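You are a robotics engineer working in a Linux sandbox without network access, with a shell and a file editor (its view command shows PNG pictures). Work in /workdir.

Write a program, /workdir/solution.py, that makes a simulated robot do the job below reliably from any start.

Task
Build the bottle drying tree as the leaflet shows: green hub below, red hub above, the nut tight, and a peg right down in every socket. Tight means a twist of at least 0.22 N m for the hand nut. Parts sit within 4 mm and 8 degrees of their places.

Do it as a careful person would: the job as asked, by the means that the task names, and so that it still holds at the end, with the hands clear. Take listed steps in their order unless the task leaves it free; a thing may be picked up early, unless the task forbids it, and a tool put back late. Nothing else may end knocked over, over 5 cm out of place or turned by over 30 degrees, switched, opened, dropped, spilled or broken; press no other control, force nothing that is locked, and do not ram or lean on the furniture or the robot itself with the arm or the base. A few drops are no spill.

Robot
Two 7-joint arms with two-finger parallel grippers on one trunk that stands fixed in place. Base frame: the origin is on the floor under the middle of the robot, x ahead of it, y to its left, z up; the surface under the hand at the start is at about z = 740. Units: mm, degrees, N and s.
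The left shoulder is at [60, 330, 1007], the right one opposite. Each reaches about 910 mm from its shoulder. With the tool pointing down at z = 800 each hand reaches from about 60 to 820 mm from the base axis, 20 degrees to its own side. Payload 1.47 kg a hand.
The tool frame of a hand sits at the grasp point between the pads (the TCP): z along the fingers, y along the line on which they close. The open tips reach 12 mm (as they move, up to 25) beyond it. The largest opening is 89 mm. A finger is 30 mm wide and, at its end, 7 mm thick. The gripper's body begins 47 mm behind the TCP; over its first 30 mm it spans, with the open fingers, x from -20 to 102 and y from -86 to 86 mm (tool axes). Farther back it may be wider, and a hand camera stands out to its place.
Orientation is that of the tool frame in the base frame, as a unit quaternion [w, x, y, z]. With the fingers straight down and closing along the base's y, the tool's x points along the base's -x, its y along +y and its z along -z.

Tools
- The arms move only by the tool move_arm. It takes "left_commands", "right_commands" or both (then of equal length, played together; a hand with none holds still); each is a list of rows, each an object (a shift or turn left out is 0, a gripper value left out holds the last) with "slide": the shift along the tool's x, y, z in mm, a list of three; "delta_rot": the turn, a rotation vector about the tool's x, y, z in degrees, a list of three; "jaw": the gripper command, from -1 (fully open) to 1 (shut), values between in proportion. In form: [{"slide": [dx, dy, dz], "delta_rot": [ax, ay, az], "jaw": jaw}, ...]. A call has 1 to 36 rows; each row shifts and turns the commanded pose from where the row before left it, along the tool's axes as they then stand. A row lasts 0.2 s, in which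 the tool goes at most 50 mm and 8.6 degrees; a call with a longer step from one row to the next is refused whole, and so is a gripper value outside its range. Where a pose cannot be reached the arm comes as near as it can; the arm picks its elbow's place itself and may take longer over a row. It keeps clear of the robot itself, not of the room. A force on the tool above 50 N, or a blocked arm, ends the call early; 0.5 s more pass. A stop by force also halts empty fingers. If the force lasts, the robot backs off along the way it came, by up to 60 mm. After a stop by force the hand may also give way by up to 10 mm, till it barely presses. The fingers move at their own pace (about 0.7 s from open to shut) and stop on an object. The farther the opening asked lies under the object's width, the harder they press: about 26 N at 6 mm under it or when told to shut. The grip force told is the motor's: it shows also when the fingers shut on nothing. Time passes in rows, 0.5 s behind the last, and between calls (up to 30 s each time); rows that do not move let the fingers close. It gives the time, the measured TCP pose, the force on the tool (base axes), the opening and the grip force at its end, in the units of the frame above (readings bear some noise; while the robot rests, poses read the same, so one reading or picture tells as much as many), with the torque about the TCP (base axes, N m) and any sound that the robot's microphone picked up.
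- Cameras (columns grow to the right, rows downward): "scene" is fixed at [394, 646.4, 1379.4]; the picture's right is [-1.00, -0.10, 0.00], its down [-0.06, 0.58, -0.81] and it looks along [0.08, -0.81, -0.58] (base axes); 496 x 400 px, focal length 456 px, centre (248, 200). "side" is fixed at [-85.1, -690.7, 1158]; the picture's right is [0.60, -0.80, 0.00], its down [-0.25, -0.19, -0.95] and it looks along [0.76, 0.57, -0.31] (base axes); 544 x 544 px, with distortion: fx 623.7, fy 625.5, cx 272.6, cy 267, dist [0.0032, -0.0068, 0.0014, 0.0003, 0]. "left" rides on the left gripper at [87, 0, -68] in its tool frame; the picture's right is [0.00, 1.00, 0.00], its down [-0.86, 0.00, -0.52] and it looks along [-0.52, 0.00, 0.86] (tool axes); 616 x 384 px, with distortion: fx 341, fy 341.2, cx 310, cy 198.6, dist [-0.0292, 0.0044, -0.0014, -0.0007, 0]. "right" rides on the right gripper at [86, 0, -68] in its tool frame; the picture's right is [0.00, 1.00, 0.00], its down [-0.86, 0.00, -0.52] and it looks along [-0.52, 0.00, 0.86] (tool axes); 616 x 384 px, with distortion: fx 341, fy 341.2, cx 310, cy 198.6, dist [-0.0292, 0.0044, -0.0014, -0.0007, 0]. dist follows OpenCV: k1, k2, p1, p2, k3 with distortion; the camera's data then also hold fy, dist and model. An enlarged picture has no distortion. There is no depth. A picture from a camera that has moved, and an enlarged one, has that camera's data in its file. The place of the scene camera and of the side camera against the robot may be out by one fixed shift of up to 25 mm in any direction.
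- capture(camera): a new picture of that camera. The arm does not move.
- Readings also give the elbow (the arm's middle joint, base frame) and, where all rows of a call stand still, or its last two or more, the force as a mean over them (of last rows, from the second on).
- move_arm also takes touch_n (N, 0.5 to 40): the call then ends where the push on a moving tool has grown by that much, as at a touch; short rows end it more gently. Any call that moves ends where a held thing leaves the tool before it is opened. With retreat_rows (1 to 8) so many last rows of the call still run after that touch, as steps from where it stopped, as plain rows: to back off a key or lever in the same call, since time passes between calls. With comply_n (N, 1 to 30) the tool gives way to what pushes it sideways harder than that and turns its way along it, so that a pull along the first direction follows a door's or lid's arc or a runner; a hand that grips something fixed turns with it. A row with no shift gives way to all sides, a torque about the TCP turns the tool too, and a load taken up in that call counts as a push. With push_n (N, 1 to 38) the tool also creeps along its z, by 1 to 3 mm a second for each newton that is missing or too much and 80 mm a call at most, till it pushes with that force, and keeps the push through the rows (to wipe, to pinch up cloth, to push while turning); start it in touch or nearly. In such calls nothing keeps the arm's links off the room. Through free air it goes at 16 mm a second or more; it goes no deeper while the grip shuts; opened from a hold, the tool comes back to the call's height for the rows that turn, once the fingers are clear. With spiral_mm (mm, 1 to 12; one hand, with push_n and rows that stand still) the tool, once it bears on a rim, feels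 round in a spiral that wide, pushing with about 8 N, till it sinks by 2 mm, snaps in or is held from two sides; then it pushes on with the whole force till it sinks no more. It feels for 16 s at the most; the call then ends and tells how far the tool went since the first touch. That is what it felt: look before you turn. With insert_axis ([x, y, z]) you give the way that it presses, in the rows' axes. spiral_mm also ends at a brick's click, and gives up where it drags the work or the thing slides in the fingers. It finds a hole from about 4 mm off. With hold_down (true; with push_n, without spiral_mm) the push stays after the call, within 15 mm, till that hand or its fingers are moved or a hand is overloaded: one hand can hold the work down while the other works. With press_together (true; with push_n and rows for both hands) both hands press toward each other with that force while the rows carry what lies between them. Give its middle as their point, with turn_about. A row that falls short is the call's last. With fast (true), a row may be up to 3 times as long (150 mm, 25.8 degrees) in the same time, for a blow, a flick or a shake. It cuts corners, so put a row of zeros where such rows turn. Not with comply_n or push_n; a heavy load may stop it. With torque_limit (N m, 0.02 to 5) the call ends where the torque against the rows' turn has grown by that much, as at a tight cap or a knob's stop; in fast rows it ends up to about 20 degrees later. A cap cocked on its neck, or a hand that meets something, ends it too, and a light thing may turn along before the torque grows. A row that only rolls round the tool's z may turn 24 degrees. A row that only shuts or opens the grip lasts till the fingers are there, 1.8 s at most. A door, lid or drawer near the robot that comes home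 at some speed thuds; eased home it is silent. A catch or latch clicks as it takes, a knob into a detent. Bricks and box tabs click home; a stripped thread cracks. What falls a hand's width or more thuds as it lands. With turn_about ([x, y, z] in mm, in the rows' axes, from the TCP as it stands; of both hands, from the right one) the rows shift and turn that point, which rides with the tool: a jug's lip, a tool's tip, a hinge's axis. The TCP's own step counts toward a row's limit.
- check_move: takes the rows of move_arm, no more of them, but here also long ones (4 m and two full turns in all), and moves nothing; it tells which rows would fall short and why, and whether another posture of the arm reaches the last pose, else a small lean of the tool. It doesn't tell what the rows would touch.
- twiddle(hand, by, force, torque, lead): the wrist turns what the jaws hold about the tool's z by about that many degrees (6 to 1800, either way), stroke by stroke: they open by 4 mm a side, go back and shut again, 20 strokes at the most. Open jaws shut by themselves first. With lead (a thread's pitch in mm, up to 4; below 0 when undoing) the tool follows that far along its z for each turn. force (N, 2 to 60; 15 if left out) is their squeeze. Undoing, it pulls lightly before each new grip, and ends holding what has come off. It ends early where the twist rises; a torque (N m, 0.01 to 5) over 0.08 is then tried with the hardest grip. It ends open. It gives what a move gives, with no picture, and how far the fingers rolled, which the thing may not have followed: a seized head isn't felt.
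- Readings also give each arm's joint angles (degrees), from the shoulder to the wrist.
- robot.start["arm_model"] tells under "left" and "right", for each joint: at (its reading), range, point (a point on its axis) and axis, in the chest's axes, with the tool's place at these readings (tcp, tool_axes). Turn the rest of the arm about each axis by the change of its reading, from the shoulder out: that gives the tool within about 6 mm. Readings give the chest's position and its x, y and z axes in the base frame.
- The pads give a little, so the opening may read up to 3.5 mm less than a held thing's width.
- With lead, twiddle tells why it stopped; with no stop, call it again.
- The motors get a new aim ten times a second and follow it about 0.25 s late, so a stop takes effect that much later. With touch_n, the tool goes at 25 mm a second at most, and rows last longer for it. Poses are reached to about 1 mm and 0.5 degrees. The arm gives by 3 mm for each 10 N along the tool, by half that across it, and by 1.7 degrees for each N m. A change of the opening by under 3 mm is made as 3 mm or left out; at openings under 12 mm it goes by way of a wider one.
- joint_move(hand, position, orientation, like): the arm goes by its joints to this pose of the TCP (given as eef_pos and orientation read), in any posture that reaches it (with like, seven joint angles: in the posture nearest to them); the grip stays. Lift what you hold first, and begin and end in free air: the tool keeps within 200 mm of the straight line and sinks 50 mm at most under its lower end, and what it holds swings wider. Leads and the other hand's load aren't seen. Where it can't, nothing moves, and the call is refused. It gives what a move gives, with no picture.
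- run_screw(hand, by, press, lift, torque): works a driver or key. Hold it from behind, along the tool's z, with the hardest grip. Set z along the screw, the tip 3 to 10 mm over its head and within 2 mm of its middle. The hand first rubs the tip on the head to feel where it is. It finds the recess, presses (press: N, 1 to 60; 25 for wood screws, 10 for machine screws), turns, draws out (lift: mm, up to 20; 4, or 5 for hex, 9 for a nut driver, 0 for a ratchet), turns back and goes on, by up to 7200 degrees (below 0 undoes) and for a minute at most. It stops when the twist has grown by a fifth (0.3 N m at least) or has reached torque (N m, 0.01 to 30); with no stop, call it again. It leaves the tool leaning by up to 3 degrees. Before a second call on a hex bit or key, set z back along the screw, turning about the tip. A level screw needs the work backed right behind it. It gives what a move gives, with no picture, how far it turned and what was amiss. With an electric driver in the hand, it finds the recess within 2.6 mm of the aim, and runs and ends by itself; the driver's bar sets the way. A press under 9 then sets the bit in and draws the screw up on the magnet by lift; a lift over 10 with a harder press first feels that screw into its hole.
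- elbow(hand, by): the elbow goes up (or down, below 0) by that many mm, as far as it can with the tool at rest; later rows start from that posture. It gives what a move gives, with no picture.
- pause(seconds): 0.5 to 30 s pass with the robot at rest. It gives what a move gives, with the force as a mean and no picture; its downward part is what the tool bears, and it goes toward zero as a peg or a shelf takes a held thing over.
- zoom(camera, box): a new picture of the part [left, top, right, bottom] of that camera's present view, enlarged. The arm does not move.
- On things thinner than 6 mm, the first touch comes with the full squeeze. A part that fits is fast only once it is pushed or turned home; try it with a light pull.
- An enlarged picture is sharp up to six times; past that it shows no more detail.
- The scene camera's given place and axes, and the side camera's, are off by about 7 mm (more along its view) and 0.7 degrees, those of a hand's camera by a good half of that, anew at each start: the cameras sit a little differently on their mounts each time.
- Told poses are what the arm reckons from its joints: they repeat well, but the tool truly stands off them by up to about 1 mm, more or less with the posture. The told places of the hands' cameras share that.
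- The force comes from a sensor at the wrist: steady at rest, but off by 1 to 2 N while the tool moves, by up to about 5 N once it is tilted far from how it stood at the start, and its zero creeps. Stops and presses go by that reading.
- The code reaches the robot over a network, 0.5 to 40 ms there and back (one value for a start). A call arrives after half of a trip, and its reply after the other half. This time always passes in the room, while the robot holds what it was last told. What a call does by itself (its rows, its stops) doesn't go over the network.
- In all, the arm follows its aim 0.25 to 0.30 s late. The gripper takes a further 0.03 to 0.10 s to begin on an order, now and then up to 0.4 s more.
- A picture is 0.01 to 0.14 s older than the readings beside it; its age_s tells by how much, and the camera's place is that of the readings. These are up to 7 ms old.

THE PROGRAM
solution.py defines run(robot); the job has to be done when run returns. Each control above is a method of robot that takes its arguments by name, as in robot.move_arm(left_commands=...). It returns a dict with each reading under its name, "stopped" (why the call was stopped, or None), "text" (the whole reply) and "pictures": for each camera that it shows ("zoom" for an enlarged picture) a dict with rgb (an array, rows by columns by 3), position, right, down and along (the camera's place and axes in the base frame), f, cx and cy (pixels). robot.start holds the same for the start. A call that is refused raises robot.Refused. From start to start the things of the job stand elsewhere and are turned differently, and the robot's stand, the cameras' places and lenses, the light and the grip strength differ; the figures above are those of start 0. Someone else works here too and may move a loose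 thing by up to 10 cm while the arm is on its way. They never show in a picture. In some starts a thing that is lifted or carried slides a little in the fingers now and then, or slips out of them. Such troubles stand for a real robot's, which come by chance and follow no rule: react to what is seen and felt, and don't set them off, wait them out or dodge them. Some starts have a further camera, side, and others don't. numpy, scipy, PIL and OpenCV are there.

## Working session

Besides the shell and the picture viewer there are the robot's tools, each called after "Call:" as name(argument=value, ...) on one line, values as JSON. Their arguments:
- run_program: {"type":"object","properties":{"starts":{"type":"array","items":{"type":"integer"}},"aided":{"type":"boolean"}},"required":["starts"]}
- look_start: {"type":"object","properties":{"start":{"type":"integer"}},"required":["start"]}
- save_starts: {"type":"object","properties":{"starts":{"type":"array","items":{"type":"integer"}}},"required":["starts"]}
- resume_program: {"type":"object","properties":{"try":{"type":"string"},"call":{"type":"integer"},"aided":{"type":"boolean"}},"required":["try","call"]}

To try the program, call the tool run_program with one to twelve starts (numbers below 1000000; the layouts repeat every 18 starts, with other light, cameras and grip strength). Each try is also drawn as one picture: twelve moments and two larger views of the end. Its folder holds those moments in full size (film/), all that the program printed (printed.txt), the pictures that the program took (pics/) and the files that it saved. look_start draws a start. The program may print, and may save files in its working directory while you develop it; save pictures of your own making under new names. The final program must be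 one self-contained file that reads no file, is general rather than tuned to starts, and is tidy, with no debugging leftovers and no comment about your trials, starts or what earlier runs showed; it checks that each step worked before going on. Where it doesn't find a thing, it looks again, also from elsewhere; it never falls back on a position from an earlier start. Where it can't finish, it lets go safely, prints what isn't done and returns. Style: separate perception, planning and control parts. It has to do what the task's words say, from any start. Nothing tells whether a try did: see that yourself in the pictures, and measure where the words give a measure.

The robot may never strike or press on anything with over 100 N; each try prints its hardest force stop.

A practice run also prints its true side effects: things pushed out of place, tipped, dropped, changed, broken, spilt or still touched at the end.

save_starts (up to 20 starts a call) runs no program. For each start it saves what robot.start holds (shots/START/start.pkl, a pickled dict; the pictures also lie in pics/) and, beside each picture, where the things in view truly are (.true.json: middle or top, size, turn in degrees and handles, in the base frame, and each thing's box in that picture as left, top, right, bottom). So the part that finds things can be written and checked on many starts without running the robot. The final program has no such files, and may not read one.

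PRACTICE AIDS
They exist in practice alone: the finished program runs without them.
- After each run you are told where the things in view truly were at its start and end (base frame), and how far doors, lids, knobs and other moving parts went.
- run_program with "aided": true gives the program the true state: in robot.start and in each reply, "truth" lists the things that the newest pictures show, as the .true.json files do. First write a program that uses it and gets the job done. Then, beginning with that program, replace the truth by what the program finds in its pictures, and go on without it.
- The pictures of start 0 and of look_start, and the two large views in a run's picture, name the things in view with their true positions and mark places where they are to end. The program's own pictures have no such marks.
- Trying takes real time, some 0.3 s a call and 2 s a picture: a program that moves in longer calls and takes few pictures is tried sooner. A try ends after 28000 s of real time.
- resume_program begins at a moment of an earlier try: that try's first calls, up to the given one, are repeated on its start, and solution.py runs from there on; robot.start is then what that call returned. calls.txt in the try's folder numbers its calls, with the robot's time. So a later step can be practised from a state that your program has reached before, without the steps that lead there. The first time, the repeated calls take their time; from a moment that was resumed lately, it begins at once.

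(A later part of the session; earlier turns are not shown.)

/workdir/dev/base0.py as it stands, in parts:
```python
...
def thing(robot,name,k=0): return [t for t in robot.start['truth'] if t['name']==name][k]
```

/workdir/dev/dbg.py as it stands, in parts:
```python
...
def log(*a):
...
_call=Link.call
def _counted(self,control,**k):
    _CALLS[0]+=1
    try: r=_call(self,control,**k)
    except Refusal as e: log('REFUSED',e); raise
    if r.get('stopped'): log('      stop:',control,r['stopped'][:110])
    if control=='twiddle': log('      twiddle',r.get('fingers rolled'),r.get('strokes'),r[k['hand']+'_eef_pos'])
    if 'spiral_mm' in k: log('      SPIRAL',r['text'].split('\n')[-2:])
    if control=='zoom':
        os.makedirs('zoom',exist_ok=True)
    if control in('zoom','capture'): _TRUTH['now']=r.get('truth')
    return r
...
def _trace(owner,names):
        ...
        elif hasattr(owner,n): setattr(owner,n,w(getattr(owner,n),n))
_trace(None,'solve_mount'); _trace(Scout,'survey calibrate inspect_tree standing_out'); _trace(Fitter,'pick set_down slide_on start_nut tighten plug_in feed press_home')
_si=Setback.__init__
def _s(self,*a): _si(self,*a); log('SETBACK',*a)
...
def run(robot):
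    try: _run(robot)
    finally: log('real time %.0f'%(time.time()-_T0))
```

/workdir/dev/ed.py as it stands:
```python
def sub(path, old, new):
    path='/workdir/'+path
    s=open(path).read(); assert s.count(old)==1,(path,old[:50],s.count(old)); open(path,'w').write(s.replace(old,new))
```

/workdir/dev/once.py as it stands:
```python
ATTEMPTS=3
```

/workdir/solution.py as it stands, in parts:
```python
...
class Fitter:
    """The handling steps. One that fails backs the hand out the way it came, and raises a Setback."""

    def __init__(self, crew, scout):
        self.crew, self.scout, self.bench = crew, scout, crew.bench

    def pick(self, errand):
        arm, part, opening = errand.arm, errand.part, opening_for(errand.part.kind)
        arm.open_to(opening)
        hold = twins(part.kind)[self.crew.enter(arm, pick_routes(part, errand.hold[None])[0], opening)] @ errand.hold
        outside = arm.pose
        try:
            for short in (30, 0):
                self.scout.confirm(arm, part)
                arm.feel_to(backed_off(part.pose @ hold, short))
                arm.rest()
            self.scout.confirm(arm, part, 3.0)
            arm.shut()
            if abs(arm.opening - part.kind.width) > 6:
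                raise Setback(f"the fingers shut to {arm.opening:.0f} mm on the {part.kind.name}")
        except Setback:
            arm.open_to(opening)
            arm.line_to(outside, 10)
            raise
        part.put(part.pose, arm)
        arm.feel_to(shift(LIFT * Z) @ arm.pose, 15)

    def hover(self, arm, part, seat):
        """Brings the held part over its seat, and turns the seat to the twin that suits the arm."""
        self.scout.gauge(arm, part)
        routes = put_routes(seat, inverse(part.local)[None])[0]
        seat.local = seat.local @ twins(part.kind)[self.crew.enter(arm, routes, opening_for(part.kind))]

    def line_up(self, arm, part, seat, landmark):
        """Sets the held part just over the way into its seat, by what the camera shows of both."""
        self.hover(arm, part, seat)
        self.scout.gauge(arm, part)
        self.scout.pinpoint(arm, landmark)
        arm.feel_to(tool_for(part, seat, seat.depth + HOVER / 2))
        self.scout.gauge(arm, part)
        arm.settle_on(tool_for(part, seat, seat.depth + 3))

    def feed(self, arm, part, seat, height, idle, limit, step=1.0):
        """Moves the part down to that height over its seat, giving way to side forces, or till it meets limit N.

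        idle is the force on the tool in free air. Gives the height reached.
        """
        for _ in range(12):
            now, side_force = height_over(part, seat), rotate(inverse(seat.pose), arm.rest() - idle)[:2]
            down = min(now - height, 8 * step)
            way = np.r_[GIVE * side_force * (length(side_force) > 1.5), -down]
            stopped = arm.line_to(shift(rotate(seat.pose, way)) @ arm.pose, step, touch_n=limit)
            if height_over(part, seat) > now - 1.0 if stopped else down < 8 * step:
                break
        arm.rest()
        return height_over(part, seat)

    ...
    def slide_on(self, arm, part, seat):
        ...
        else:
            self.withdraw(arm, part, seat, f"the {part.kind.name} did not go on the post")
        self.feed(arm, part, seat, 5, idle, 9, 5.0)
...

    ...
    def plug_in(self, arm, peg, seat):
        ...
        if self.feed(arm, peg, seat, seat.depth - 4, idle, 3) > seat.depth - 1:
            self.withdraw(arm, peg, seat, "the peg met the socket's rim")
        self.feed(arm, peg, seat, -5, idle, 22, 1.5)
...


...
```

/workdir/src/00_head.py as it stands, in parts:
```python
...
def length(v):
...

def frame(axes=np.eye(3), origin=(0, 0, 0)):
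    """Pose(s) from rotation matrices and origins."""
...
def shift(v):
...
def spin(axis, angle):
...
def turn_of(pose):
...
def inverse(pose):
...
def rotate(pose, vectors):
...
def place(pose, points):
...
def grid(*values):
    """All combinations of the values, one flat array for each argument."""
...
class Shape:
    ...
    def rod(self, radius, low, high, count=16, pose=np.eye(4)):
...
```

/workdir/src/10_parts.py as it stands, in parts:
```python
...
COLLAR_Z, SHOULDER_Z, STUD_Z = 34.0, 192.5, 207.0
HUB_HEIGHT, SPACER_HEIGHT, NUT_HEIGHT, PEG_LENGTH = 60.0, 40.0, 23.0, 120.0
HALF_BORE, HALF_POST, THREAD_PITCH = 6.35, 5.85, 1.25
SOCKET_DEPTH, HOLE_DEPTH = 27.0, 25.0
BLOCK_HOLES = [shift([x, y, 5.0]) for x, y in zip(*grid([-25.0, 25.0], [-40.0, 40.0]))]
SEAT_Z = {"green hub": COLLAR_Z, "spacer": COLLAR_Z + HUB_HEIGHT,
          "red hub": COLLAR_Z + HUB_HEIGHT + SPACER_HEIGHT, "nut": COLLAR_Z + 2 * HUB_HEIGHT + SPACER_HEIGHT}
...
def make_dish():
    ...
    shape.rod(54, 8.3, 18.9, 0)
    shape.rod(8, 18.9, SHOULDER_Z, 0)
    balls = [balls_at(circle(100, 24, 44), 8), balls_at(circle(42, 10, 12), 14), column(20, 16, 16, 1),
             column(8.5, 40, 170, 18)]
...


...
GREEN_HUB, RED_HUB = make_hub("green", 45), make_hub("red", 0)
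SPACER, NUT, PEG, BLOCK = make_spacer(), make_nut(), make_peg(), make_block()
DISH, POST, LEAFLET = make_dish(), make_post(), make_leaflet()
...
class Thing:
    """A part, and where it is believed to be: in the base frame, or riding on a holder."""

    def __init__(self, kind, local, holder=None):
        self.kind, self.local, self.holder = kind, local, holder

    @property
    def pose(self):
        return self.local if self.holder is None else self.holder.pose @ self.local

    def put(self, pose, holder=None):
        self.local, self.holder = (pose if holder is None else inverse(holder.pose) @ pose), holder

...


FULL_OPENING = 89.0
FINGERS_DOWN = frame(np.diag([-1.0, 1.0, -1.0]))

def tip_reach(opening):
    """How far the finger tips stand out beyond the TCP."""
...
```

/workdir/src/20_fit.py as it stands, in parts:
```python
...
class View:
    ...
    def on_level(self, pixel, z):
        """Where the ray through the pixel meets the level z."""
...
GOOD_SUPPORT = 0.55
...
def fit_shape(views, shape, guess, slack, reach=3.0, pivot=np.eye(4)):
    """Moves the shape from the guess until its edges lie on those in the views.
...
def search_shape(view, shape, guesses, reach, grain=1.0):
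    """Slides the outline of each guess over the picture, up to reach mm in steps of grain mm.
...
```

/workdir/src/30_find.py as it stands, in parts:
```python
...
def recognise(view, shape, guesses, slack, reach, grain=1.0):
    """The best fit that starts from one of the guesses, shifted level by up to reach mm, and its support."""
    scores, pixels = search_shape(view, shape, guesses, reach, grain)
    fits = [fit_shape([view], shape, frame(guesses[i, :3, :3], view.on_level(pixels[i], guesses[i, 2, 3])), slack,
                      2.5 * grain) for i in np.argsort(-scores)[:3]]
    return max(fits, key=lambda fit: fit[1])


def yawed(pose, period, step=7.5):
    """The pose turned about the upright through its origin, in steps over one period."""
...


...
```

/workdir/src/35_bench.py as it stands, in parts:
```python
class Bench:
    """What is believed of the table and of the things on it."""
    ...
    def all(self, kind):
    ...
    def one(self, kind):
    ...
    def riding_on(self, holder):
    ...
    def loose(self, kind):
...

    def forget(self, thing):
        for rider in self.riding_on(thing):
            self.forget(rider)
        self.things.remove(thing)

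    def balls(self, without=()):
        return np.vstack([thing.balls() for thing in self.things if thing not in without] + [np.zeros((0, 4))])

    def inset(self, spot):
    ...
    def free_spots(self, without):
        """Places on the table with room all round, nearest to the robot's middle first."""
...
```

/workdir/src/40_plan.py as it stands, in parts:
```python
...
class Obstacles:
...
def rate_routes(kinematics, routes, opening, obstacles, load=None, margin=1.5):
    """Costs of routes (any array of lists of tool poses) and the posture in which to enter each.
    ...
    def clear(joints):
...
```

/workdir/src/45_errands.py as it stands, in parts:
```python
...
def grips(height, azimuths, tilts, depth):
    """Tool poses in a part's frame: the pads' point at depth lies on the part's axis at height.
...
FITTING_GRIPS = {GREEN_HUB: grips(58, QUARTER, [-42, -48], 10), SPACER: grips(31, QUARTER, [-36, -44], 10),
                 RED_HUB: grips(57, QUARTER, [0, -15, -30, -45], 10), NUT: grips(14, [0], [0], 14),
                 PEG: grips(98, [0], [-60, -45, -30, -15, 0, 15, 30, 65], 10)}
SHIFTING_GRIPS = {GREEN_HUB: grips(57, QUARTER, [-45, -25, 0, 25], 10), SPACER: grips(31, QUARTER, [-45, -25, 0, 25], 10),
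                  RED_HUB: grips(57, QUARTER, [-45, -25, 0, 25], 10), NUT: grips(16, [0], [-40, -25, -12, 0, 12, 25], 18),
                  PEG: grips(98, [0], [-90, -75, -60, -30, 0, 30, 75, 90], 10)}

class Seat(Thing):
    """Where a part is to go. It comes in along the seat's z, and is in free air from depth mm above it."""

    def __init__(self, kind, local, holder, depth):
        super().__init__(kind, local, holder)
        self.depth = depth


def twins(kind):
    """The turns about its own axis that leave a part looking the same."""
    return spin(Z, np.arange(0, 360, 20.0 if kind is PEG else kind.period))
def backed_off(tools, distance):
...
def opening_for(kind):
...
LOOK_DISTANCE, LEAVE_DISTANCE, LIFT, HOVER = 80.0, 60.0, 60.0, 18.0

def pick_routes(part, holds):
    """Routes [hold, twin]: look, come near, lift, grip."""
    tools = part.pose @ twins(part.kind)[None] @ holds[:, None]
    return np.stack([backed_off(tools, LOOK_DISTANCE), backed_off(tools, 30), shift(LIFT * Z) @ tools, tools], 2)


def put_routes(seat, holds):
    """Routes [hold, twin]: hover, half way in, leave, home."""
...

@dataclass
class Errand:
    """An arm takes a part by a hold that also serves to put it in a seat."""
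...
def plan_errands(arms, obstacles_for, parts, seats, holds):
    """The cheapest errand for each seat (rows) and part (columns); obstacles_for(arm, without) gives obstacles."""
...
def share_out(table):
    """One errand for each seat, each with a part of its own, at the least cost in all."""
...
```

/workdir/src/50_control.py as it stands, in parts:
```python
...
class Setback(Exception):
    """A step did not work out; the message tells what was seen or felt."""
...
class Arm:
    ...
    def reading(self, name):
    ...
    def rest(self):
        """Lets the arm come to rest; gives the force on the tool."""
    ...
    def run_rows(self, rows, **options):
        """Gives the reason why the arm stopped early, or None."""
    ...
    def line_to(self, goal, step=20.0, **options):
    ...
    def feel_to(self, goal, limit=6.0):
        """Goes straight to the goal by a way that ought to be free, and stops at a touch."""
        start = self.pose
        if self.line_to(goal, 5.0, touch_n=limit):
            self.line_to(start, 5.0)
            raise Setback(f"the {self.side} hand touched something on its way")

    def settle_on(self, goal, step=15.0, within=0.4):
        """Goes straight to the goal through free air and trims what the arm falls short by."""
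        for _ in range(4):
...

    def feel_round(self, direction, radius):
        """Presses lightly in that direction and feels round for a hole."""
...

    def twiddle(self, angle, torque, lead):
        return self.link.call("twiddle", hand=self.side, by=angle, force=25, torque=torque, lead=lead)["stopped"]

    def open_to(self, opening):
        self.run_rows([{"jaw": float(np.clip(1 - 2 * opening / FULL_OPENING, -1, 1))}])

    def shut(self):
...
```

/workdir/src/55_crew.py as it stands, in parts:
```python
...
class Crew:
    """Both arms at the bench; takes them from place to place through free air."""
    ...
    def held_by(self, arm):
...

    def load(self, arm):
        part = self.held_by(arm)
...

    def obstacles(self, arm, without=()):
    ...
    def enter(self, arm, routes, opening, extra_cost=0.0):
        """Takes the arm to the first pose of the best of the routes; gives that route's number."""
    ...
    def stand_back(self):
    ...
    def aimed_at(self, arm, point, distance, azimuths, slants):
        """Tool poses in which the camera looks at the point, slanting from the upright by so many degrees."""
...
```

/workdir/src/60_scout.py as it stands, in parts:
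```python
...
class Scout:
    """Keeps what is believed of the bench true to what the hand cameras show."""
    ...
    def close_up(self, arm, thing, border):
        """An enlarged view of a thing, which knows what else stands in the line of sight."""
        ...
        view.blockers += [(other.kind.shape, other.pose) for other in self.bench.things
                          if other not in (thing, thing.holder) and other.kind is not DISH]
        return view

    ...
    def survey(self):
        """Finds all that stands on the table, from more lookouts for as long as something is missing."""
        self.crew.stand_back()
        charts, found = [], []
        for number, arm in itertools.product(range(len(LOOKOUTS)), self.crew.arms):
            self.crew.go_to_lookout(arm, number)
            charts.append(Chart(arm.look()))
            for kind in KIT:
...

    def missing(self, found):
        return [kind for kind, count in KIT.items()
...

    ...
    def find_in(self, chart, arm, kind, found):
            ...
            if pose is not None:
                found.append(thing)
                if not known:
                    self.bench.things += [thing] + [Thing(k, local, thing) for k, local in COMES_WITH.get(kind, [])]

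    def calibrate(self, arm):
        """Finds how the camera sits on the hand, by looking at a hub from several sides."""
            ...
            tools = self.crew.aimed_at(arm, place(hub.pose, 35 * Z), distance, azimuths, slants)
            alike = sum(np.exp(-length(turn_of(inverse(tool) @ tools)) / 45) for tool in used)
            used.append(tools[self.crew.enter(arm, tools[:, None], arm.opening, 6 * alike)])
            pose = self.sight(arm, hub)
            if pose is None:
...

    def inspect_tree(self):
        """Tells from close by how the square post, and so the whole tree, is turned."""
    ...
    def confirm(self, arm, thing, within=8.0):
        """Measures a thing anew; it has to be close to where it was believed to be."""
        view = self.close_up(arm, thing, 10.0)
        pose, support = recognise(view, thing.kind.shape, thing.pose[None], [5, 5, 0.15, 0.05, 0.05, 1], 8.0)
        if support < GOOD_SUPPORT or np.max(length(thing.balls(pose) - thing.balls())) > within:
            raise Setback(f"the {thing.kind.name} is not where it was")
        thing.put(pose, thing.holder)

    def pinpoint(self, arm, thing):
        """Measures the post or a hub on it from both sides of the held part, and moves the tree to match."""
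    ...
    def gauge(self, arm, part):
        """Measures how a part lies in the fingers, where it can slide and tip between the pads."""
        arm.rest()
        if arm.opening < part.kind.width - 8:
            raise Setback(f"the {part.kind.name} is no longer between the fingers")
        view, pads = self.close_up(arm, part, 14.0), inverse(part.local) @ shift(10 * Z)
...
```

```bash
cd /workdir && python3 - <<'EOF'
import sys; sys.path.insert(0,'dev')
from ed import sub
sub('src/10_parts.py','''    shape.rod(8, 18.9, SHOULDER_Z, 0)
''','')
sub('src/10_parts.py','''        self.kind, self.local, self.holder = kind, local, holder
''','''        self.kind, self.local, self.holder, self.astray = kind, local, holder, False
''')
sub('src/10_parts.py','''    """A part, and where it is believed to be: in the base frame, or riding on a holder."""''','''    """A part, and where it is believed to be: in the base frame, or riding on a holder.

    One that is astray may lie any way up, somewhere round that place.
    """''')
sub('src/30_find.py','''    fits = [fit_shape([view], shape, frame(guesses[i, :3, :3], view.on_level(pixels[i], guesses[i, 2, 3])), slack,
                      2.5 * grain) for i in np.argsort(-scores)[:3]]
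''','''    fits = [fit_shape([view], shape, frame(guesses[i, :3, :3], view.on_level(pixels[i], guesses[i, 2, 3])), slack,
                      2.5 * grain, frame(guesses[i, :3, :3].T)) for i in np.argsort(-scores)[:3]]
''')
sub('src/35_bench.py','''    def forget(self, thing):
        for rider in self.riding_on(thing):
            self.forget(rider)
        self.things.remove(thing)

    def balls(self, without=()):
        return np.vstack([thing.balls() for thing in self.things if thing not in without] + [np.zeros((0, 4))])
''','''    def lose(self, part):
        part.put(part.pose)
        part.astray = True

    def balls(self, without=()):
        things = [thing for thing in self.things if thing not in without and not thing.astray]
        return np.vstack([thing.balls() for thing in things] + [np.zeros((0, 4))])

    def seat_on_post(self, kind):
        return Seat(kind, shift(SEAT_Z[kind.name] * Z), self.one(DISH), STUD_Z - SEAT_Z[kind.name])

    def seats_for_pegs(self, holder):
        if holder.kind is BLOCK:
            return [Seat(PEG, hole, holder, HOLE_DEPTH) for hole in BLOCK_HOLES]
        return [Seat(PEG, mouth @ shift(-SOCKET_DEPTH * Z), holder, SOCKET_DEPTH) for mouth in holder.kind.mouths]

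    def occupant(self, seat):
        riders = [thing for thing in self.riding_on(seat.holder) if thing.kind is seat.kind]
        return next((thing for thing in riders if length((inverse(seat.local) @ thing.local)[:2, 3]) < 8), None)

    def empty_holes(self):
        return [seat for block in self.all(BLOCK) for seat in self.seats_for_pegs(block) if not self.occupant(seat)]
''')
sub('src/45_errands.py','''class Seat(Thing):
    """Where a part is to go. It comes in along the seat's z, and is in free air from depth mm above it."""

    def __init__(self, kind, local, holder, depth):
        super().__init__(kind, local, holder)
        self.depth = depth


''','')
sub('src/10_parts.py','''FULL_OPENING = 89.0
''','''class Seat(Thing):
    """Where a part is to go. It comes in along the seat's z, and is in free air from depth mm above it."""

    def __init__(self, kind, local, holder, depth):
        super().__init__(kind, local, holder)
        self.depth = depth


FULL_OPENING = 89.0
''')
sub('src/50_control.py','''        start = self.pose
        if self.line_to(goal, 5.0, touch_n=limit):
            self.line_to(start, 5.0)
            raise Setback(f"the {self.side} hand touched something on its way")
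''','''        start = self.pose
        stopped = self.line_to(goal, 5.0, touch_n=limit)
        if stopped and "force" in stopped:
            self.line_to(start, 5.0)
        if stopped:
            raise Setback(stopped)
''')
sub('src/50_control.py','''    def open_to(self, opening):''','''    def try_twist(self, torque):
        """Turns what the fingers hold in small steps till it resists with that torque; gives the most that was felt."""
        self.rest()
        idle, most = self.reading("moment"), 0.0
        for _ in range(20):
            self.run_rows([{"delta_rot": [0, 0, 0.4]}])
            most = max(most, (idle - self.reading("moment")) @ self.pose[:3, 2])
            if most >= torque:
                break
        return most

    def open_to(self, opening):''')
sub('src/50_control.py','''    @property
    def mount(self):''','''    @property
    def grips_something(self):
        return self.opening > 4 and self.reading("finger_force") > 5

    @property
    def mount(self):''')
sub('src/60_scout.py','''                          if other not in (thing, thing.holder) and other.kind is not DISH]''','''                          if other is not thing and not other.astray]''')
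sub('src/60_scout.py','''        view = self.close_up(arm, thing, 10.0)
        pose, support = recognise(view, thing.kind.shape, thing.pose[None], [5, 5, 0.15, 0.05, 0.05, 1], 8.0)
        if support < GOOD_SUPPORT or np.max(length(thing.balls(pose) - thing.balls())) > within:
            raise''','''        view = self.close_up(arm, thing, 10.0)
        pose, support = recognise(view, thing.kind.shape, thing.pose[None], [5, 5, 0.15, 0.05, 0.05, 1], 8.0)
        if thing.holder is not None:
            pose, support = fit_shape([view], thing.kind.shape, thing.pose, [1, 1, 0.15, 1, 1, 0.05], 5.0)
        if support < GOOD_SUPPORT or np.max(length(thing.balls(pose) - thing.balls())) > within:
            raise''')
sub('src/60_scout.py','''        if arm.opening < part.kind.width - 8:
''','''        if not arm.grips_something:
''')
s=open('src/60_scout.py').read().rstrip('\n')+'''

    def height_in(self, part, seat, tries=3):
        """How far the part stands over the bottom of the seat, seen from the side; None if it does not show there."""
        before, used = (part.local, part.holder), []
        middle = place(seat.pose, 0.6 * part.kind.height * Z)
        for _ in range(tries):
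            arm = min(self.crew.arms, key=lambda arm: length(arm.pose[:3, 3] - middle))
            tools = self.crew.aimed_at(arm, middle, 200, *grid(np.arange(0, 360, 20.0), [-25, -45, -65]))
            endwise = ((tools @ arm.mount)[:, :3, 2] @ seat.pose[:3, 2]) ** 2
            used.append(tools[self.crew.enter(arm, tools[:, None], arm.opening, 4 * endwise ** 2 + likeness(tools, used))])
            part.put(seat.pose, seat.holder)
            pose, support = find_along(self.close_up(arm, part, 20.0), part.kind.shape, seat.pose, min(seat.depth, 28))
            if support > GOOD_SUPPORT:
                height = (inverse(seat.pose) @ pose)[2, 3]
                part.local, part.astray = seat.local @ shift(height * Z), False
                return height
            part.local, part.holder = before
        return None


def likeness(tools, used):
    """A cost for viewpoints that are like those used before."""
    return 6 * sum(np.exp(-length(turn_of(inverse(tool) @ tools)) / 45) for tool in used)


'''
open('src/60_scout.py','w').write(s)
sub('src/60_scout.py','''            alike = sum(np.exp(-length(turn_of(inverse(tool) @ tools)) / 45) for tool in used)
            used.append(tools[self.crew.enter(arm, tools[:, None], arm.opening, 6 * alike)])
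''','''            used.append(tools[self.crew.enter(arm, tools[:, None], arm.opening, likeness(tools, used))])
''')
sub('src/30_find.py','''def yawed(''','''def find_along(view, shape, lowest, span):
    """The best fit up to span mm along the z of the lowest pose, and its support."""
    guesses = lowest @ shift(np.outer(np.arange(0, span, 2.0), Z))
    scores = search_shape(view, shape, guesses, 1.0, 0.5)[0]
    fits = [fit_shape([view], shape, guess, [0.4, 0.4, 3, 0.3, 0.3, 2], 2.5) for guess in guesses[[0, scores.argmax()]]]
    return max(fits, key=lambda fit: fit[1])


def yawed(''')
EOF
```

```text
(no output)
```

```bash
cd /workdir && cat > src/70_hands.py <<'EOF'
# ======================================================================================
# Control: taking parts and fitting them
# ======================================================================================

TIGHT, TIGHTENING_TORQUE = 0.22, 0.3
GIVE = 0.2


def tool_for(part, seat, height):
    return seat.pose @ shift(height * Z) @ inverse(part.local)


def height_over(part, seat):
    return (inverse(seat.pose) @ part.pose)[2, 3]


class Fitter:
    """The handling steps. One that fails backs the hand out the way it came, and raises a Setback."""

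    def __init__(self, crew, scout):
        self.crew, self.scout, self.bench = crew, scout, crew.bench

    def pick(self, errand, lift=LIFT):
        arm, part, opening = errand.arm, errand.part, opening_for(errand.part.kind)
        arm.open_to(opening)
        hold = twins(part.kind)[self.crew.enter(arm, pick_routes(part, errand.hold[None])[0], opening)] @ errand.hold
        outside = arm.pose
        try:
            for short in (30, 0):
                self.scout.confirm(arm, part)
                arm.feel_to(backed_off(part.pose @ hold, short))
                arm.rest()
            self.scout.confirm(arm, part, 3.0)
            arm.shut()
            if abs(arm.opening - part.kind.width) > 6:
                raise Setback(f"the fingers shut to {arm.opening:.0f} mm on the {part.kind.name}")
            in_hand = inverse(arm.pose) @ part.pose
            arm.feel_to(shift(lift * way_out(part)) @ arm.pose, 15)
        except Setback:
            arm.open_to(opening)
            arm.line_to(outside, 10)
            self.bench.lose(part)
            raise
        part.local, part.holder = in_hand, arm

    def hover(self, arm, part, seat):
        """Brings the held part over its seat, and turns the seat to the twin that suits the arm."""
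        routes = put_routes(seat, inverse(part.local)[None])[0]
        seat.local = seat.local @ twins(part.kind)[self.crew.enter(arm, routes, opening_for(part.kind))]

    def line_up(self, arm, part, seat, landmark):
        """Sets the held part just over the way into its seat, by what the camera shows of both."""
        self.scout.gauge(arm, part)
        self.hover(arm, part, seat)
        self.scout.gauge(arm, part)
        self.scout.pinpoint(arm, landmark)
        arm.feel_to(tool_for(part, seat, seat.depth + HOVER / 2))
        self.scout.gauge(arm, part)
        arm.settle_on(tool_for(part, seat, seat.depth + 3))

    def feed(self, arm, part, seat, height, idle, limit, step=1.0):
        """Moves the part down to that height over its seat, giving way to side forces, or till it meets limit N.

        idle is the force on the tool in free air. Gives the height reached.
        """
        for _ in range(12):
            force, now = rotate(inverse(seat.pose), arm.rest() - idle), height_over(part, seat)
            down = min(now - height, 8 * step)
            if down < 0 or force[2] > limit - 1.5 or not arm.grips_something:
                break
            way = np.r_[GIVE * force[:2] * (length(force[:2]) > 1.5), -down]
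            stopped = arm.line_to(shift(rotate(seat.pose, way)) @ arm.pose, step, touch_n=limit - force[2])
            if height_over(part, seat) > now - 1.0 if stopped else down < 8 * step:
                break
        arm.rest()
        if not arm.grips_something:
            self.let_go(arm, part, seat)
            self.bench.lose(part)
            raise Setback(f"the {part.kind.name} slipped out of the fingers")
        return height_over(part, seat)

    def withdraw(self, arm, part, seat, why):
        arm.line_to(shift((seat.depth + HOVER - height_over(part, seat)) * seat.pose[:3, 2]) @ arm.pose, 5)
        raise Setback(why)

    def let_go(self, arm, part, seat):
        arm.open_to(opening_for(part.kind))
        part.local, part.holder = seat.local, seat.holder
        arm.line_to(backed_off(arm.pose, LEAVE_DISTANCE), 10)
        arm.rest()

    def lower(self, arm, part, seat, idle):
        """Takes the part the rest of the way down and leaves it there."""
        self.feed(arm, part, seat, 5, idle, 9, 5.0)
        height = self.feed(arm, part, seat, -6, idle, 4)
        if height > 4:
            self.scout.gauge(arm, part)
            height = height_over(part, seat)
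        if height > 4:
            self.withdraw(arm, part, seat, f"the {part.kind.name} stuck {height:.0f} mm over its place")
        self.let_go(arm, part, seat)

    def set_down(self, arm, part, seat):
        """Puts the held part on the table, or a peg in a hole of a block."""
        if seat.holder is None:
            self.scout.gauge(arm, part)
            self.hover(arm, part, seat)
            self.scout.gauge(arm, part)
            arm.feel_to(tool_for(part, seat, 5))
        else:
            self.line_up(arm, part, seat, seat.holder)
        self.lower(arm, part, seat, arm.rest())

    def slide_on(self, arm, part, seat):
        """Threads a hub or the spacer on the square post, turning it to and fro where it catches."""
        idle, shoulder = arm.rest(), seat.depth - (STUD_Z - SHOULDER_Z)
        for twist in (3, -6, 9, -12, 15, -18, 9):
            if self.feed(arm, part, seat, shoulder - 12, idle, 5) < shoulder - 8:
                return self.lower(arm, part, seat, idle)
            arm.line_to(part.pose @ shift(Z) @ spin(Z, twist) @ inverse(part.local))
        self.withdraw(arm, part, seat, f"the {part.kind.name} did not go on the post")

    def screw_on(self, arm, nut, seat):
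        """Sets the nut on the stud, runs it down, and feels that it is tight."""
        if self.feed(arm, nut, seat, seat.depth - 8, arm.rest(), 3) > seat.depth - 2:
            self.withdraw(arm, nut, seat, "the nut did not go on the stud")
        for _ in range(5):
            if arm.twiddle(1800, TIGHTENING_TORQUE, THREAD_PITCH):
                break
        arm.shut()
        torque = arm.try_twist(TIGHTENING_TORQUE - 0.03)
        self.let_go(arm, nut, seat)
        if torque < TIGHT:
            raise Setback(f"the nut gives way at {torque:.2f} N m")

    def plug_in(self, arm, peg, seat):
        idle = arm.rest()
        if self.feed(arm, peg, seat, seat.depth - 4, idle, 3) > seat.depth - 1:
            self.withdraw(arm, peg, seat, "the peg met the socket's rim")
        self.feed(arm, peg, seat, -7, idle, 22, 1.5)
        self.let_go(arm, peg, seat)

    def press_home(self, peg, seat):
        """Pushes on the peg's end with the shut finger tips."""
        routes = press_routes(peg)
        arm = min(self.crew.arms, key=lambda arm: rate_routes(arm.kinematics, routes, 0, self.crew.obstacles(arm))[0].min())
        arm.shut()
        route = routes[self.crew.enter(arm, routes, 0)]
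        arm.feel_to(route[-1])
        arm.line_to(shift(-(height_over(peg, seat) + 20) * seat.pose[:3, 2]) @ arm.pose, 1.5, touch_n=32)
        arm.line_to(route[0], 10)


EOF
cat > src/80_task.py <<'EOF'
# ======================================================================================
# The job
# ======================================================================================

ATTEMPTS = 6
HOME_WITHIN = 2.0


class Job:
    """The leaflet's steps, in their order."""

    def __init__(self, robot):
        self.bench = Bench()
        self.crew = Crew(robot, self.bench)
        self.scout = Scout(self.crew)
        self.fitter = Fitter(self.crew, self.scout)
        self.done = []

    def steps(self):
        steps = [(f"the {kind.name} on the post", self.stack, kind) for kind in (GREEN_HUB, SPACER, RED_HUB)]
        steps.append(("the nut tight", self.stack, NUT))
        return steps + [(f"peg {n} in the {hub.name}", self.add_peg, hub) for hub in (GREEN_HUB, RED_HUB) for n in "1234"]

    def errands(self, parts, seats, holds):
        return plan_errands(self.crew.arms, self.crew.obstacles, parts, seats, holds)

    def take_stock(self):
        """Looks at everything anew, and frees the hands."""
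        self.crew.note_losses()
        if len(self.scout.calibrated) < 2:
            self.scout.survey()
        for arm in self.crew.arms:
            if arm not in self.scout.calibrated:
                self.scout.calibrate(arm)
        self.scout.survey()
        self.scout.inspect_tree()
        self.free_hands()

    def stops_for(self, part):
        """Places where a part may be put by."""
        if part.kind is PEG:
            return self.bench.empty_holes()
        return [Seat(part.kind, shift(spot), None, 0.0) for spot in self.bench.free_spots([part])[:12]]

    def free_hands(self):
        for arm in filter(self.crew.held_by, self.crew.arms):
            part = self.crew.held_by(arm)
            self.scout.gauge(arm, part)
            stops = self.stops_for(part)
            routes = np.array([put_routes(stop, inverse(part.local)[None])[0] for stop in stops])
            costs = rate_routes(arm.kinematics, routes, opening_for(part.kind), self.crew.obstacles(arm))[0].min(1)
            self.fitter.set_down(arm, part, stops[np.argmin(costs + 0.1 * np.arange(len(stops)))])
            self.crew.stand_back()

    def fetch(self, kind, seats, wanted):
        """Takes a part of that kind in hand for one of the first few (wanted) seats."""
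        for _ in range(4):
            parts = self.bench.loose(kind)
            errands = share_out(self.errands(parts, seats, FITTING_GRIPS[kind]))
            errands = [errand for errand in errands if errand.seat in seats[:wanted]]
            if errands:
                errand = max(errands, key=lambda errand: errand.cost)
                self.fitter.pick(errand)
                return errand
            self.bring_near(parts, seats[:wanted])
        raise Setback(f"no hand can take the {kind.name} so as to fit it")

    def bring_near(self, parts, seats):
        """Moves a part to a place from which a hand can take it to one of the seats."""
        kind = parts[0].kind
        for stop in self.stops_for(parts[0]):
            errand = share_out(self.errands(parts, [stop], SHIFTING_GRIPS[kind]))[0]
            if errand.arm and any(row[0].arm for row in self.errands([stop], seats, FITTING_GRIPS[kind])):
                self.fitter.pick(errand)
                self.fitter.set_down(errand.arm, errand.part, stop)
                self.crew.stand_back()
                return
        raise Setback(f"no hand can get at the {kind.name}")

    def check(self, part, seat):
        """Counts the part as done if the camera shows it right down in its seat."""
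        height = self.scout.height_in(part, seat)
        if height is None:
            self.bench.lose(part)
            raise Setback(f"the {part.kind.name} does not show in its place")
        if height > HOME_WITHIN:
            raise Setback(f"the {part.kind.name} stands {height:.0f} mm too high")
        self.done.append(part)

    def stack(self, kind):
        part, seat = self.bench.one(kind), self.bench.seat_on_post(kind)
        if self.bench.occupant(seat):
            errand = self.errands([part], [seat], FITTING_GRIPS[kind])[0][0]
            if errand.arm is None:
                raise Setback(f"no hand can get at the {kind.name}")
            self.fitter.pick(errand, 0.0)
        else:
            errand = self.fetch(kind, [seat], 1)
            self.fitter.line_up(errand.arm, part, seat, self.bench.one(RED_HUB if kind is NUT else POST))
        (self.fitter.screw_on if kind is NUT else self.fitter.slide_on)(errand.arm, part, seat)
        self.check(part, seat)

    def open_sockets(self, kind):
        return [seat for seat in self.bench.seats_for_pegs(self.bench.one(kind))
                if self.bench.occupant(seat) not in self.done]

    def add_peg(self, kind):
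        now, later = self.open_sockets(kind), self.open_sockets(RED_HUB) if kind is GREEN_HUB else []
        seat = next(filter(self.bench.occupant, now), None)
        if seat:
            self.fitter.press_home(self.bench.occupant(seat), seat)
        else:
            errand = self.fetch(PEG, now + later, len(now))
            seat = errand.seat
            self.fitter.line_up(errand.arm, errand.part, seat, seat.holder)
            self.fitter.plug_in(errand.arm, errand.part, seat)
        self.check(self.bench.occupant(seat), seat)

    def carry_out(self):
        """Gives the names of the steps that could not be done."""
        steps, up_to_date, setbacks = self.steps(), False, 0
        while len(self.done) < len(steps) and setbacks < ATTEMPTS:
            name, action, kind = steps[len(self.done)]
            try:
                if not up_to_date:
                    self.take_stock()
                self.crew.stand_back()
                action(kind)
                up_to_date, setbacks = True, 0
            except Setback as setback:
                print(f"Setback with {name}: {setback}")
                up_to_date, setbacks = False, setbacks + 1
        return [name for name, _, _ in steps[len(self.done):]]

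    def leave(self):
        """Puts by what is still held, and takes the hands clear."""
        for action in (self.crew.note_losses, self.free_hands, self.crew.stand_back):
            try:
                action()
            except Setback as setback:
                print(f"Setback on leaving: {setback}")


def run(robot):
    job = Job(robot)
    undone = job.carry_out()
    job.leave()
    print("Not done: " + "; ".join(undone) if undone else "The drying tree is built.")
EOF
python3 - <<'EOF'
import sys; sys.path.insert(0,'dev')
from ed import sub
sub('src/45_errands.py','''def pick_routes(part, holds):''','''def way_out(part):
    return Z if part.holder is None else part.pose[:3, 2]


def pick_routes(part, holds):''')
sub('src/45_errands.py','''    return np.stack([backed_off(tools, LOOK_DISTANCE), backed_off(tools, 30), shift(LIFT * Z) @ tools, tools], 2)''',
'''    lifted = shift(LIFT * way_out(part)) @ tools
    return np.stack([backed_off(tools, LOOK_DISTANCE), backed_off(tools, 30), lifted, tools], 2)''')
sub('src/45_errands.py','''@dataclass
class Errand''','''def press_routes(peg):
    """Routes that bring the shut finger tips up to a peg's end."""
    holds = grips(PEG_LENGTH, np.arange(0, 360, 20.0), [0], tip_reach(0))
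    return np.stack([peg.pose @ shift(gap * Z) @ holds for gap in (35, 7)], 1)


@dataclass
class Errand''')
sub('src/55_crew.py','''    def load(self, arm):''','''    def note_losses(self):
        for arm in filter(self.held_by, self.arms):
            arm.rest()
            if not arm.grips_something:
                self.bench.lose(self.held_by(arm))

    def load(self, arm):''')
s=open('src/50_control.py').read()
a=s.index('    def feel_round'); b=s.index('    def twiddle')
open('src/50_control.py','w').write(s[:a]+s[b:])
sub('src/60_scout.py','''        self.crew.stand_back()
        if self.missing(found):
''','''        self.crew.stand_back()
        for part in [thing for thing in self.bench.things if thing.astray]:
            self.track_down(part)
        if self.missing(found):
''')
sub('src/60_scout.py','''    def missing(self, found):''','''    def track_down(self, part):
        for seat in self.bench.empty_seats_near(part):
            self.crew.stand_back()
            if self.height_in(part, seat, 1) is not None:
                return self.crew.stand_back()
        raise Setback(f"the {part.kind.name} is nowhere to be found")

    def missing(self, found):''')
sub('src/60_scout.py','''                found.append(thing)
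''','''                found.append(thing)
                thing.astray = False
''')
sub('src/35_bench.py','''    def empty_holes(self):
        return [seat for block in self.all(BLOCK) for seat in self.seats_for_pegs(block) if not self.occupant(seat)]
''','''    def empty_holes(self, holders=(BLOCK,)):
        seats = [seat for thing in self.things if thing.kind in holders for seat in self.seats_for_pegs(thing)]
        return [seat for seat in seats if not self.occupant(seat)]

    def empty_seats_near(self, part):
        """The seats into which the part may have got from where it was last, the nearest first."""
        seats = self.empty_holes((BLOCK, GREEN_HUB, RED_HUB)) if part.kind is PEG else [self.seat_on_post(part.kind)]
        away = [length((seat.pose - part.pose)[:2, 3]) for seat in seats]
        return [seats[i] for i in np.argsort(away) if away[i] < 120]
''')
sub('dev/dbg.py','''    try: r=_call(self,control,**k)
''','''    t=time.time()
    try: r=_call(self,control,**k); _SPENT[control]=_SPENT.get(control,0)+time.time()-t
''')
sub('dev/dbg.py','''_N=[0];''','''_SPENT={}; _N=[0];''')
sub('dev/dbg.py','''    if 'spiral_mm' in k: log('      SPIRAL',r['text'].split('\\n')[-2:])
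''','''    for key in r:
        if 'sound' in key or 'heard' in key: log('      SOUND',key,r[key])
    if control=='move_arm':
        for s in('left','right'):
            if k.get(s+'_commands',[{}])[0].get('delta_rot')==[0,0,0.4]: log('      moment',r[s+'_moment'],r[s+'_opening'])
''')
sub('dev/dbg.py',"""log('real time %.0f'%(time.time()-_T0))""","""log('real time %.0f'%(time.time()-_T0),{k:round(v) for k,v in _SPENT.items()},'cpu',time.process_time(),time.strftime('%H:%M:%S'))""")
sub('dev/dbg.py',"standing_out'","height_in track_down look_for'")
sub('dev/dbg.py',"start_nut tighten","screw_on line_up")
sub('dev/dbg.py',"if r.get('stopped'): log('      stop:',control,r['stopped'][:110])","if r.get('stopped'): log('      stop:',control,'touch' if 'changed by as much' in r['stopped'] else r['stopped'][:200])")
sub('dev/dbg.py',"_si=Setback","_trace(Arm,'try_twist')\n_si=Setback")
EOF
dev/build.sh dbg.py once.py
```

```text
1868 solution.py
```

Call:
run_program(starts=[20,25,30])

```text
start 20: the program ran to its end; ended at 733 s after 557 calls; force stops 0; side effects: none; picture: runs/014_start20/film.png
truly, at the start (base frame, mm): drip dish middle [619.0, 53.0, 844.0], turned -80.0 degrees; green hub middle [443.0, 202.0, 770.0], turned -20.0 degrees; red hub middle [519.0, -156.0, 770.0], turned -98.0 degrees; spacer middle [653.0, 360.0, 760.0], turned -88.0 degrees; drying peg middle [424.0, 369.0, 805.0], turned -60.0 degrees; drying peg middle [493.0, 410.0, 805.0], turned -60.0 degrees; drying peg middle [450.0, 326.0, 805.0], turned -60.0 degrees; drying peg middle [518.0, 367.0, 805.0], turned -60.0 degrees; drying peg middle [526.0, -268.0, 805.0], turned -82.0 degrees; drying peg middle [605.0, -256.0, 805.0], turned -82.0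 degrees; drying peg middle [533.0, -317.0, 805.0], turned -82.0 degrees; drying peg middle [612.0, -306.0, 805.0], turned -82.0 degrees; hand nut middle [777.0, -139.0, 751.0], turned -145.0 degrees; peg block middle [471.0, 368.0, 755.0], turned -60.0 degrees; peg block middle [569.0, -287.0, 755.0], turned -82.0 degrees
truly, at the end (base frame, mm): drip dish middle [619.0, 53.0, 844.0], turned -80.0 degrees; green hub middle [619.0, 53.0, 804.0], turned -80.0 degrees; red hub middle [619.0, 53.0, 904.0], turned 9.0 degrees; spacer middle [618.0, 52.0, 854.0], turned -79.0 degrees; drying peg middle [424.0, 369.0, 805.0], turned -60.0 degrees; drying peg middle [493.0, 410.0, 805.0], turned -60.0 degrees; drying peg middle [450.0, 326.0, 805.0], turned -60.0 degrees; drying peg middle [518.0, 367.0, 805.0], turned -60.0 degrees; drying peg middle [526.0, -268.0, 805.0], turned -82.0 degrees; drying peg middle [605.0, -256.0, 805.0], turned -82.0 degrees; drying peg middle [533.0, -317.0, 805.0], turned -82.0 degrees; drying peg middle [612.0, -306.0, 805.0], turned -82.0 degrees; hand nut middle [455.0, -53.0, 751.0], turned -100.0 degrees; peg block middle [471.0, 368.0, 755.0], turned -60.0 degrees
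Setback with the nut tight: the nut does not show in the fingers as it was gripped
Setback with the nut tight: the nut did not go on the stud
Setback with the nut tight: stopped in row 3 (left hand): the force on the tool changed by as much as was asked; the commanded pose now lies on the row's line, as far along as the tool got
Not done: the nut tight; peg 1 in the green hub; peg 2 in the green hub; peg 3 in the green hub; peg 4 in the green hub; peg 1 in the red hub; peg 2 in the red hub; peg 3 in the red hub; peg 4 in the red hub

start 25: the program ran to its end; ended at 793 s after 492 calls; force stops 0; side effects: none; picture: runs/014_start25/film.png
truly, at the start (base frame, mm): drip dish middle [381.0, 20.0, 844.0], turned 88.0 degrees; green hub middle [422.0, 256.0, 770.0], turned -131.0 degrees; red hub middle [434.0, -247.0, 770.0], turned -156.0 degrees; spacer middle [608.0, -24.0, 760.0], turned 108.0 degrees; drying peg middle [523.0, 252.0, 805.0], turned -79.0 degrees; drying peg middle [602.0, 267.0, 805.0], turned -79.0 degrees; drying peg middle [533.0, 203.0, 805.0], turned -79.0 degrees; drying peg middle [611.0, 218.0, 805.0], turned -79.0 degrees; drying peg middle [469.0, -399.0, 805.0], turned -87.0 degrees; drying peg middle [549.0, -395.0, 805.0], turned -87.0 degrees; drying peg middle [471.0, -449.0, 805.0], turned -87.0 degrees; drying peg middle [551.0, -445.0, 805.0], turned -87.0 degrees; hand nut middle [544.0, -267.0, 751.0], turned 155.0 degrees; peg block middle [567.0, 235.0, 755.0], turned -79.0 degrees; peg block middle [510.0, -422.0, 755.0], turned -87.0 degrees; leaflet middle [748.0, -370.0, 873.0], turned -110.0 degrees
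truly, at the end (base frame, mm): drip dish middle [381.0, 20.0, 844.0], turned 88.0 degrees; green hub middle [381.0, 20.0, 804.0], turned -93.0 degrees; red hub middle [381.0, 20.0, 904.0], turned 176.0 degrees; spacer middle [381.0, 20.0, 854.0], turned 177.0 degrees; drying peg middle [523.0, 252.0, 805.0], turned -79.0 degrees; drying peg middle [602.0, 267.0, 805.0], turned -79.0 degrees; drying peg middle [533.0, 203.0, 805.0], turned -79.0 degrees; drying peg middle [611.0, 218.0, 805.0], turned -79.0 degrees; drying peg middle [469.0, -399.0, 805.0], turned -87.0 degrees; drying peg middle [549.0, -395.0, 805.0], turned -87.0 degrees; drying peg middle [471.0, -449.0, 805.0], turned -87.0 degrees; drying peg middle [551.0, -445.0, 805.0], turned -87.0 degrees; hand nut middle [381.0, 20.0, 945.0], turned 164.0 degrees; peg block middle [510.0, -422.0, 755.0], turned -87.0 degrees
Setback with the nut tight: the nut gives way at 0.14 N m
Setback with the nut tight: the nut is not where it was
Setback with the nut tight: there is no clear way for the left arm
Not done: the nut tight; peg 1 in the green hub; peg 2 in the green hub; peg 3 in the green hub; peg 4 in the green hub; peg 1 in the red hub; peg 2 in the red hub; peg 3 in the red hub; peg 4 in the red hub

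start 30: the program ran to its end; ended at 198 s after 140 calls; force stops 0; side effects: none; picture: runs/014_start30/film.png
truly, at the start (base frame, mm): drip dish middle [515.0, -74.0, 844.0], turned -99.0 degrees; green hub middle [437.0, 136.0, 770.0], turned -127.0 degrees; red hub middle [378.0, -252.0, 770.0], turned -142.0 degrees; spacer middle [562.0, 101.0, 760.0], turned -152.0 degrees; drying peg middle [455.0, 278.0, 805.0], turned -62.0 degrees; drying peg middle [526.0, 316.0, 805.0], turned -62.0 degrees; drying peg middle [479.0, 234.0, 805.0], turned -62.0 degrees; drying peg middle [549.0, 272.0, 805.0], turned -62.0 degrees; drying peg middle [387.0, -400.0, 805.0], turned -108.0 degrees; drying peg middle [463.0, -426.0, 805.0], turned -108.0 degrees; drying peg middle [371.0, -448.0, 805.0], turned -108.0 degrees; drying peg middle [447.0, -473.0, 805.0], turned -108.0 degrees; hand nut middle [514.0, -250.0, 751.0], turned -130.0 degrees; peg block middle [502.0, 275.0, 755.0], turned -62.0 degrees; peg block middle [417.0, -437.0, 755.0], turned -108.0 degrees; leaflet middle [645.0, -452.0, 873.0], turned -93.0 degrees
truly, at the end (base frame, mm): drip dish middle [515.0, -74.0, 844.0], turned -99.0 degrees; green hub middle [437.0, 136.0, 770.0], turned -127.0 degrees; red hub middle [378.0, -252.0, 770.0], turned -142.0 degrees; spacer middle [562.0, 101.0, 760.0], turned -152.0 degrees; drying peg middle [455.0, 278.0, 805.0], turned -62.0 degrees; drying peg middle [526.0, 316.0, 805.0], turned -62.0 degrees; drying peg middle [479.0, 234.0, 805.0], turned -62.0 degrees; drying peg middle [549.0, 272.0, 805.0], turned -62.0 degrees; drying peg middle [387.0, -400.0, 805.0], turned -108.0 degrees; drying peg middle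 [463.0, -426.0, 805.0], turned -108.0 degrees; drying peg middle [371.0, -448.0, 805.0], turned -108.0 degrees; drying peg middle [447.0, -473.0, 805.0], turned -108.0 degrees; hand nut middle [514.0, -250.0, 751.0], turned -130.0 degrees; peg block middle [417.0, -437.0, 755.0], turned -108.0 degrees; peg block middle [502.0, 275.0, 755.0], turned -62.0 degrees; leaflet middle [645.0, -452.0, 873.0], turned -93.0 degrees
Setback with the green hub on the post: there is no clear way for the left arm
Setback with the green hub on the post: the views of the green hub disagree by 3.0 mm
Setback with the green hub on the post: there is no clear way for the left arm
Not done: the green hub on the post; the spacer on the post; the red hub on the post; the nut tight; peg 1 in the green hub; peg 2 in the green hub; peg 3 in the green hub; peg 4 in the green hub; peg 1 in the red hub; peg 2 in the red hub; peg 3 in the red hub; peg 4 in the red hub
```

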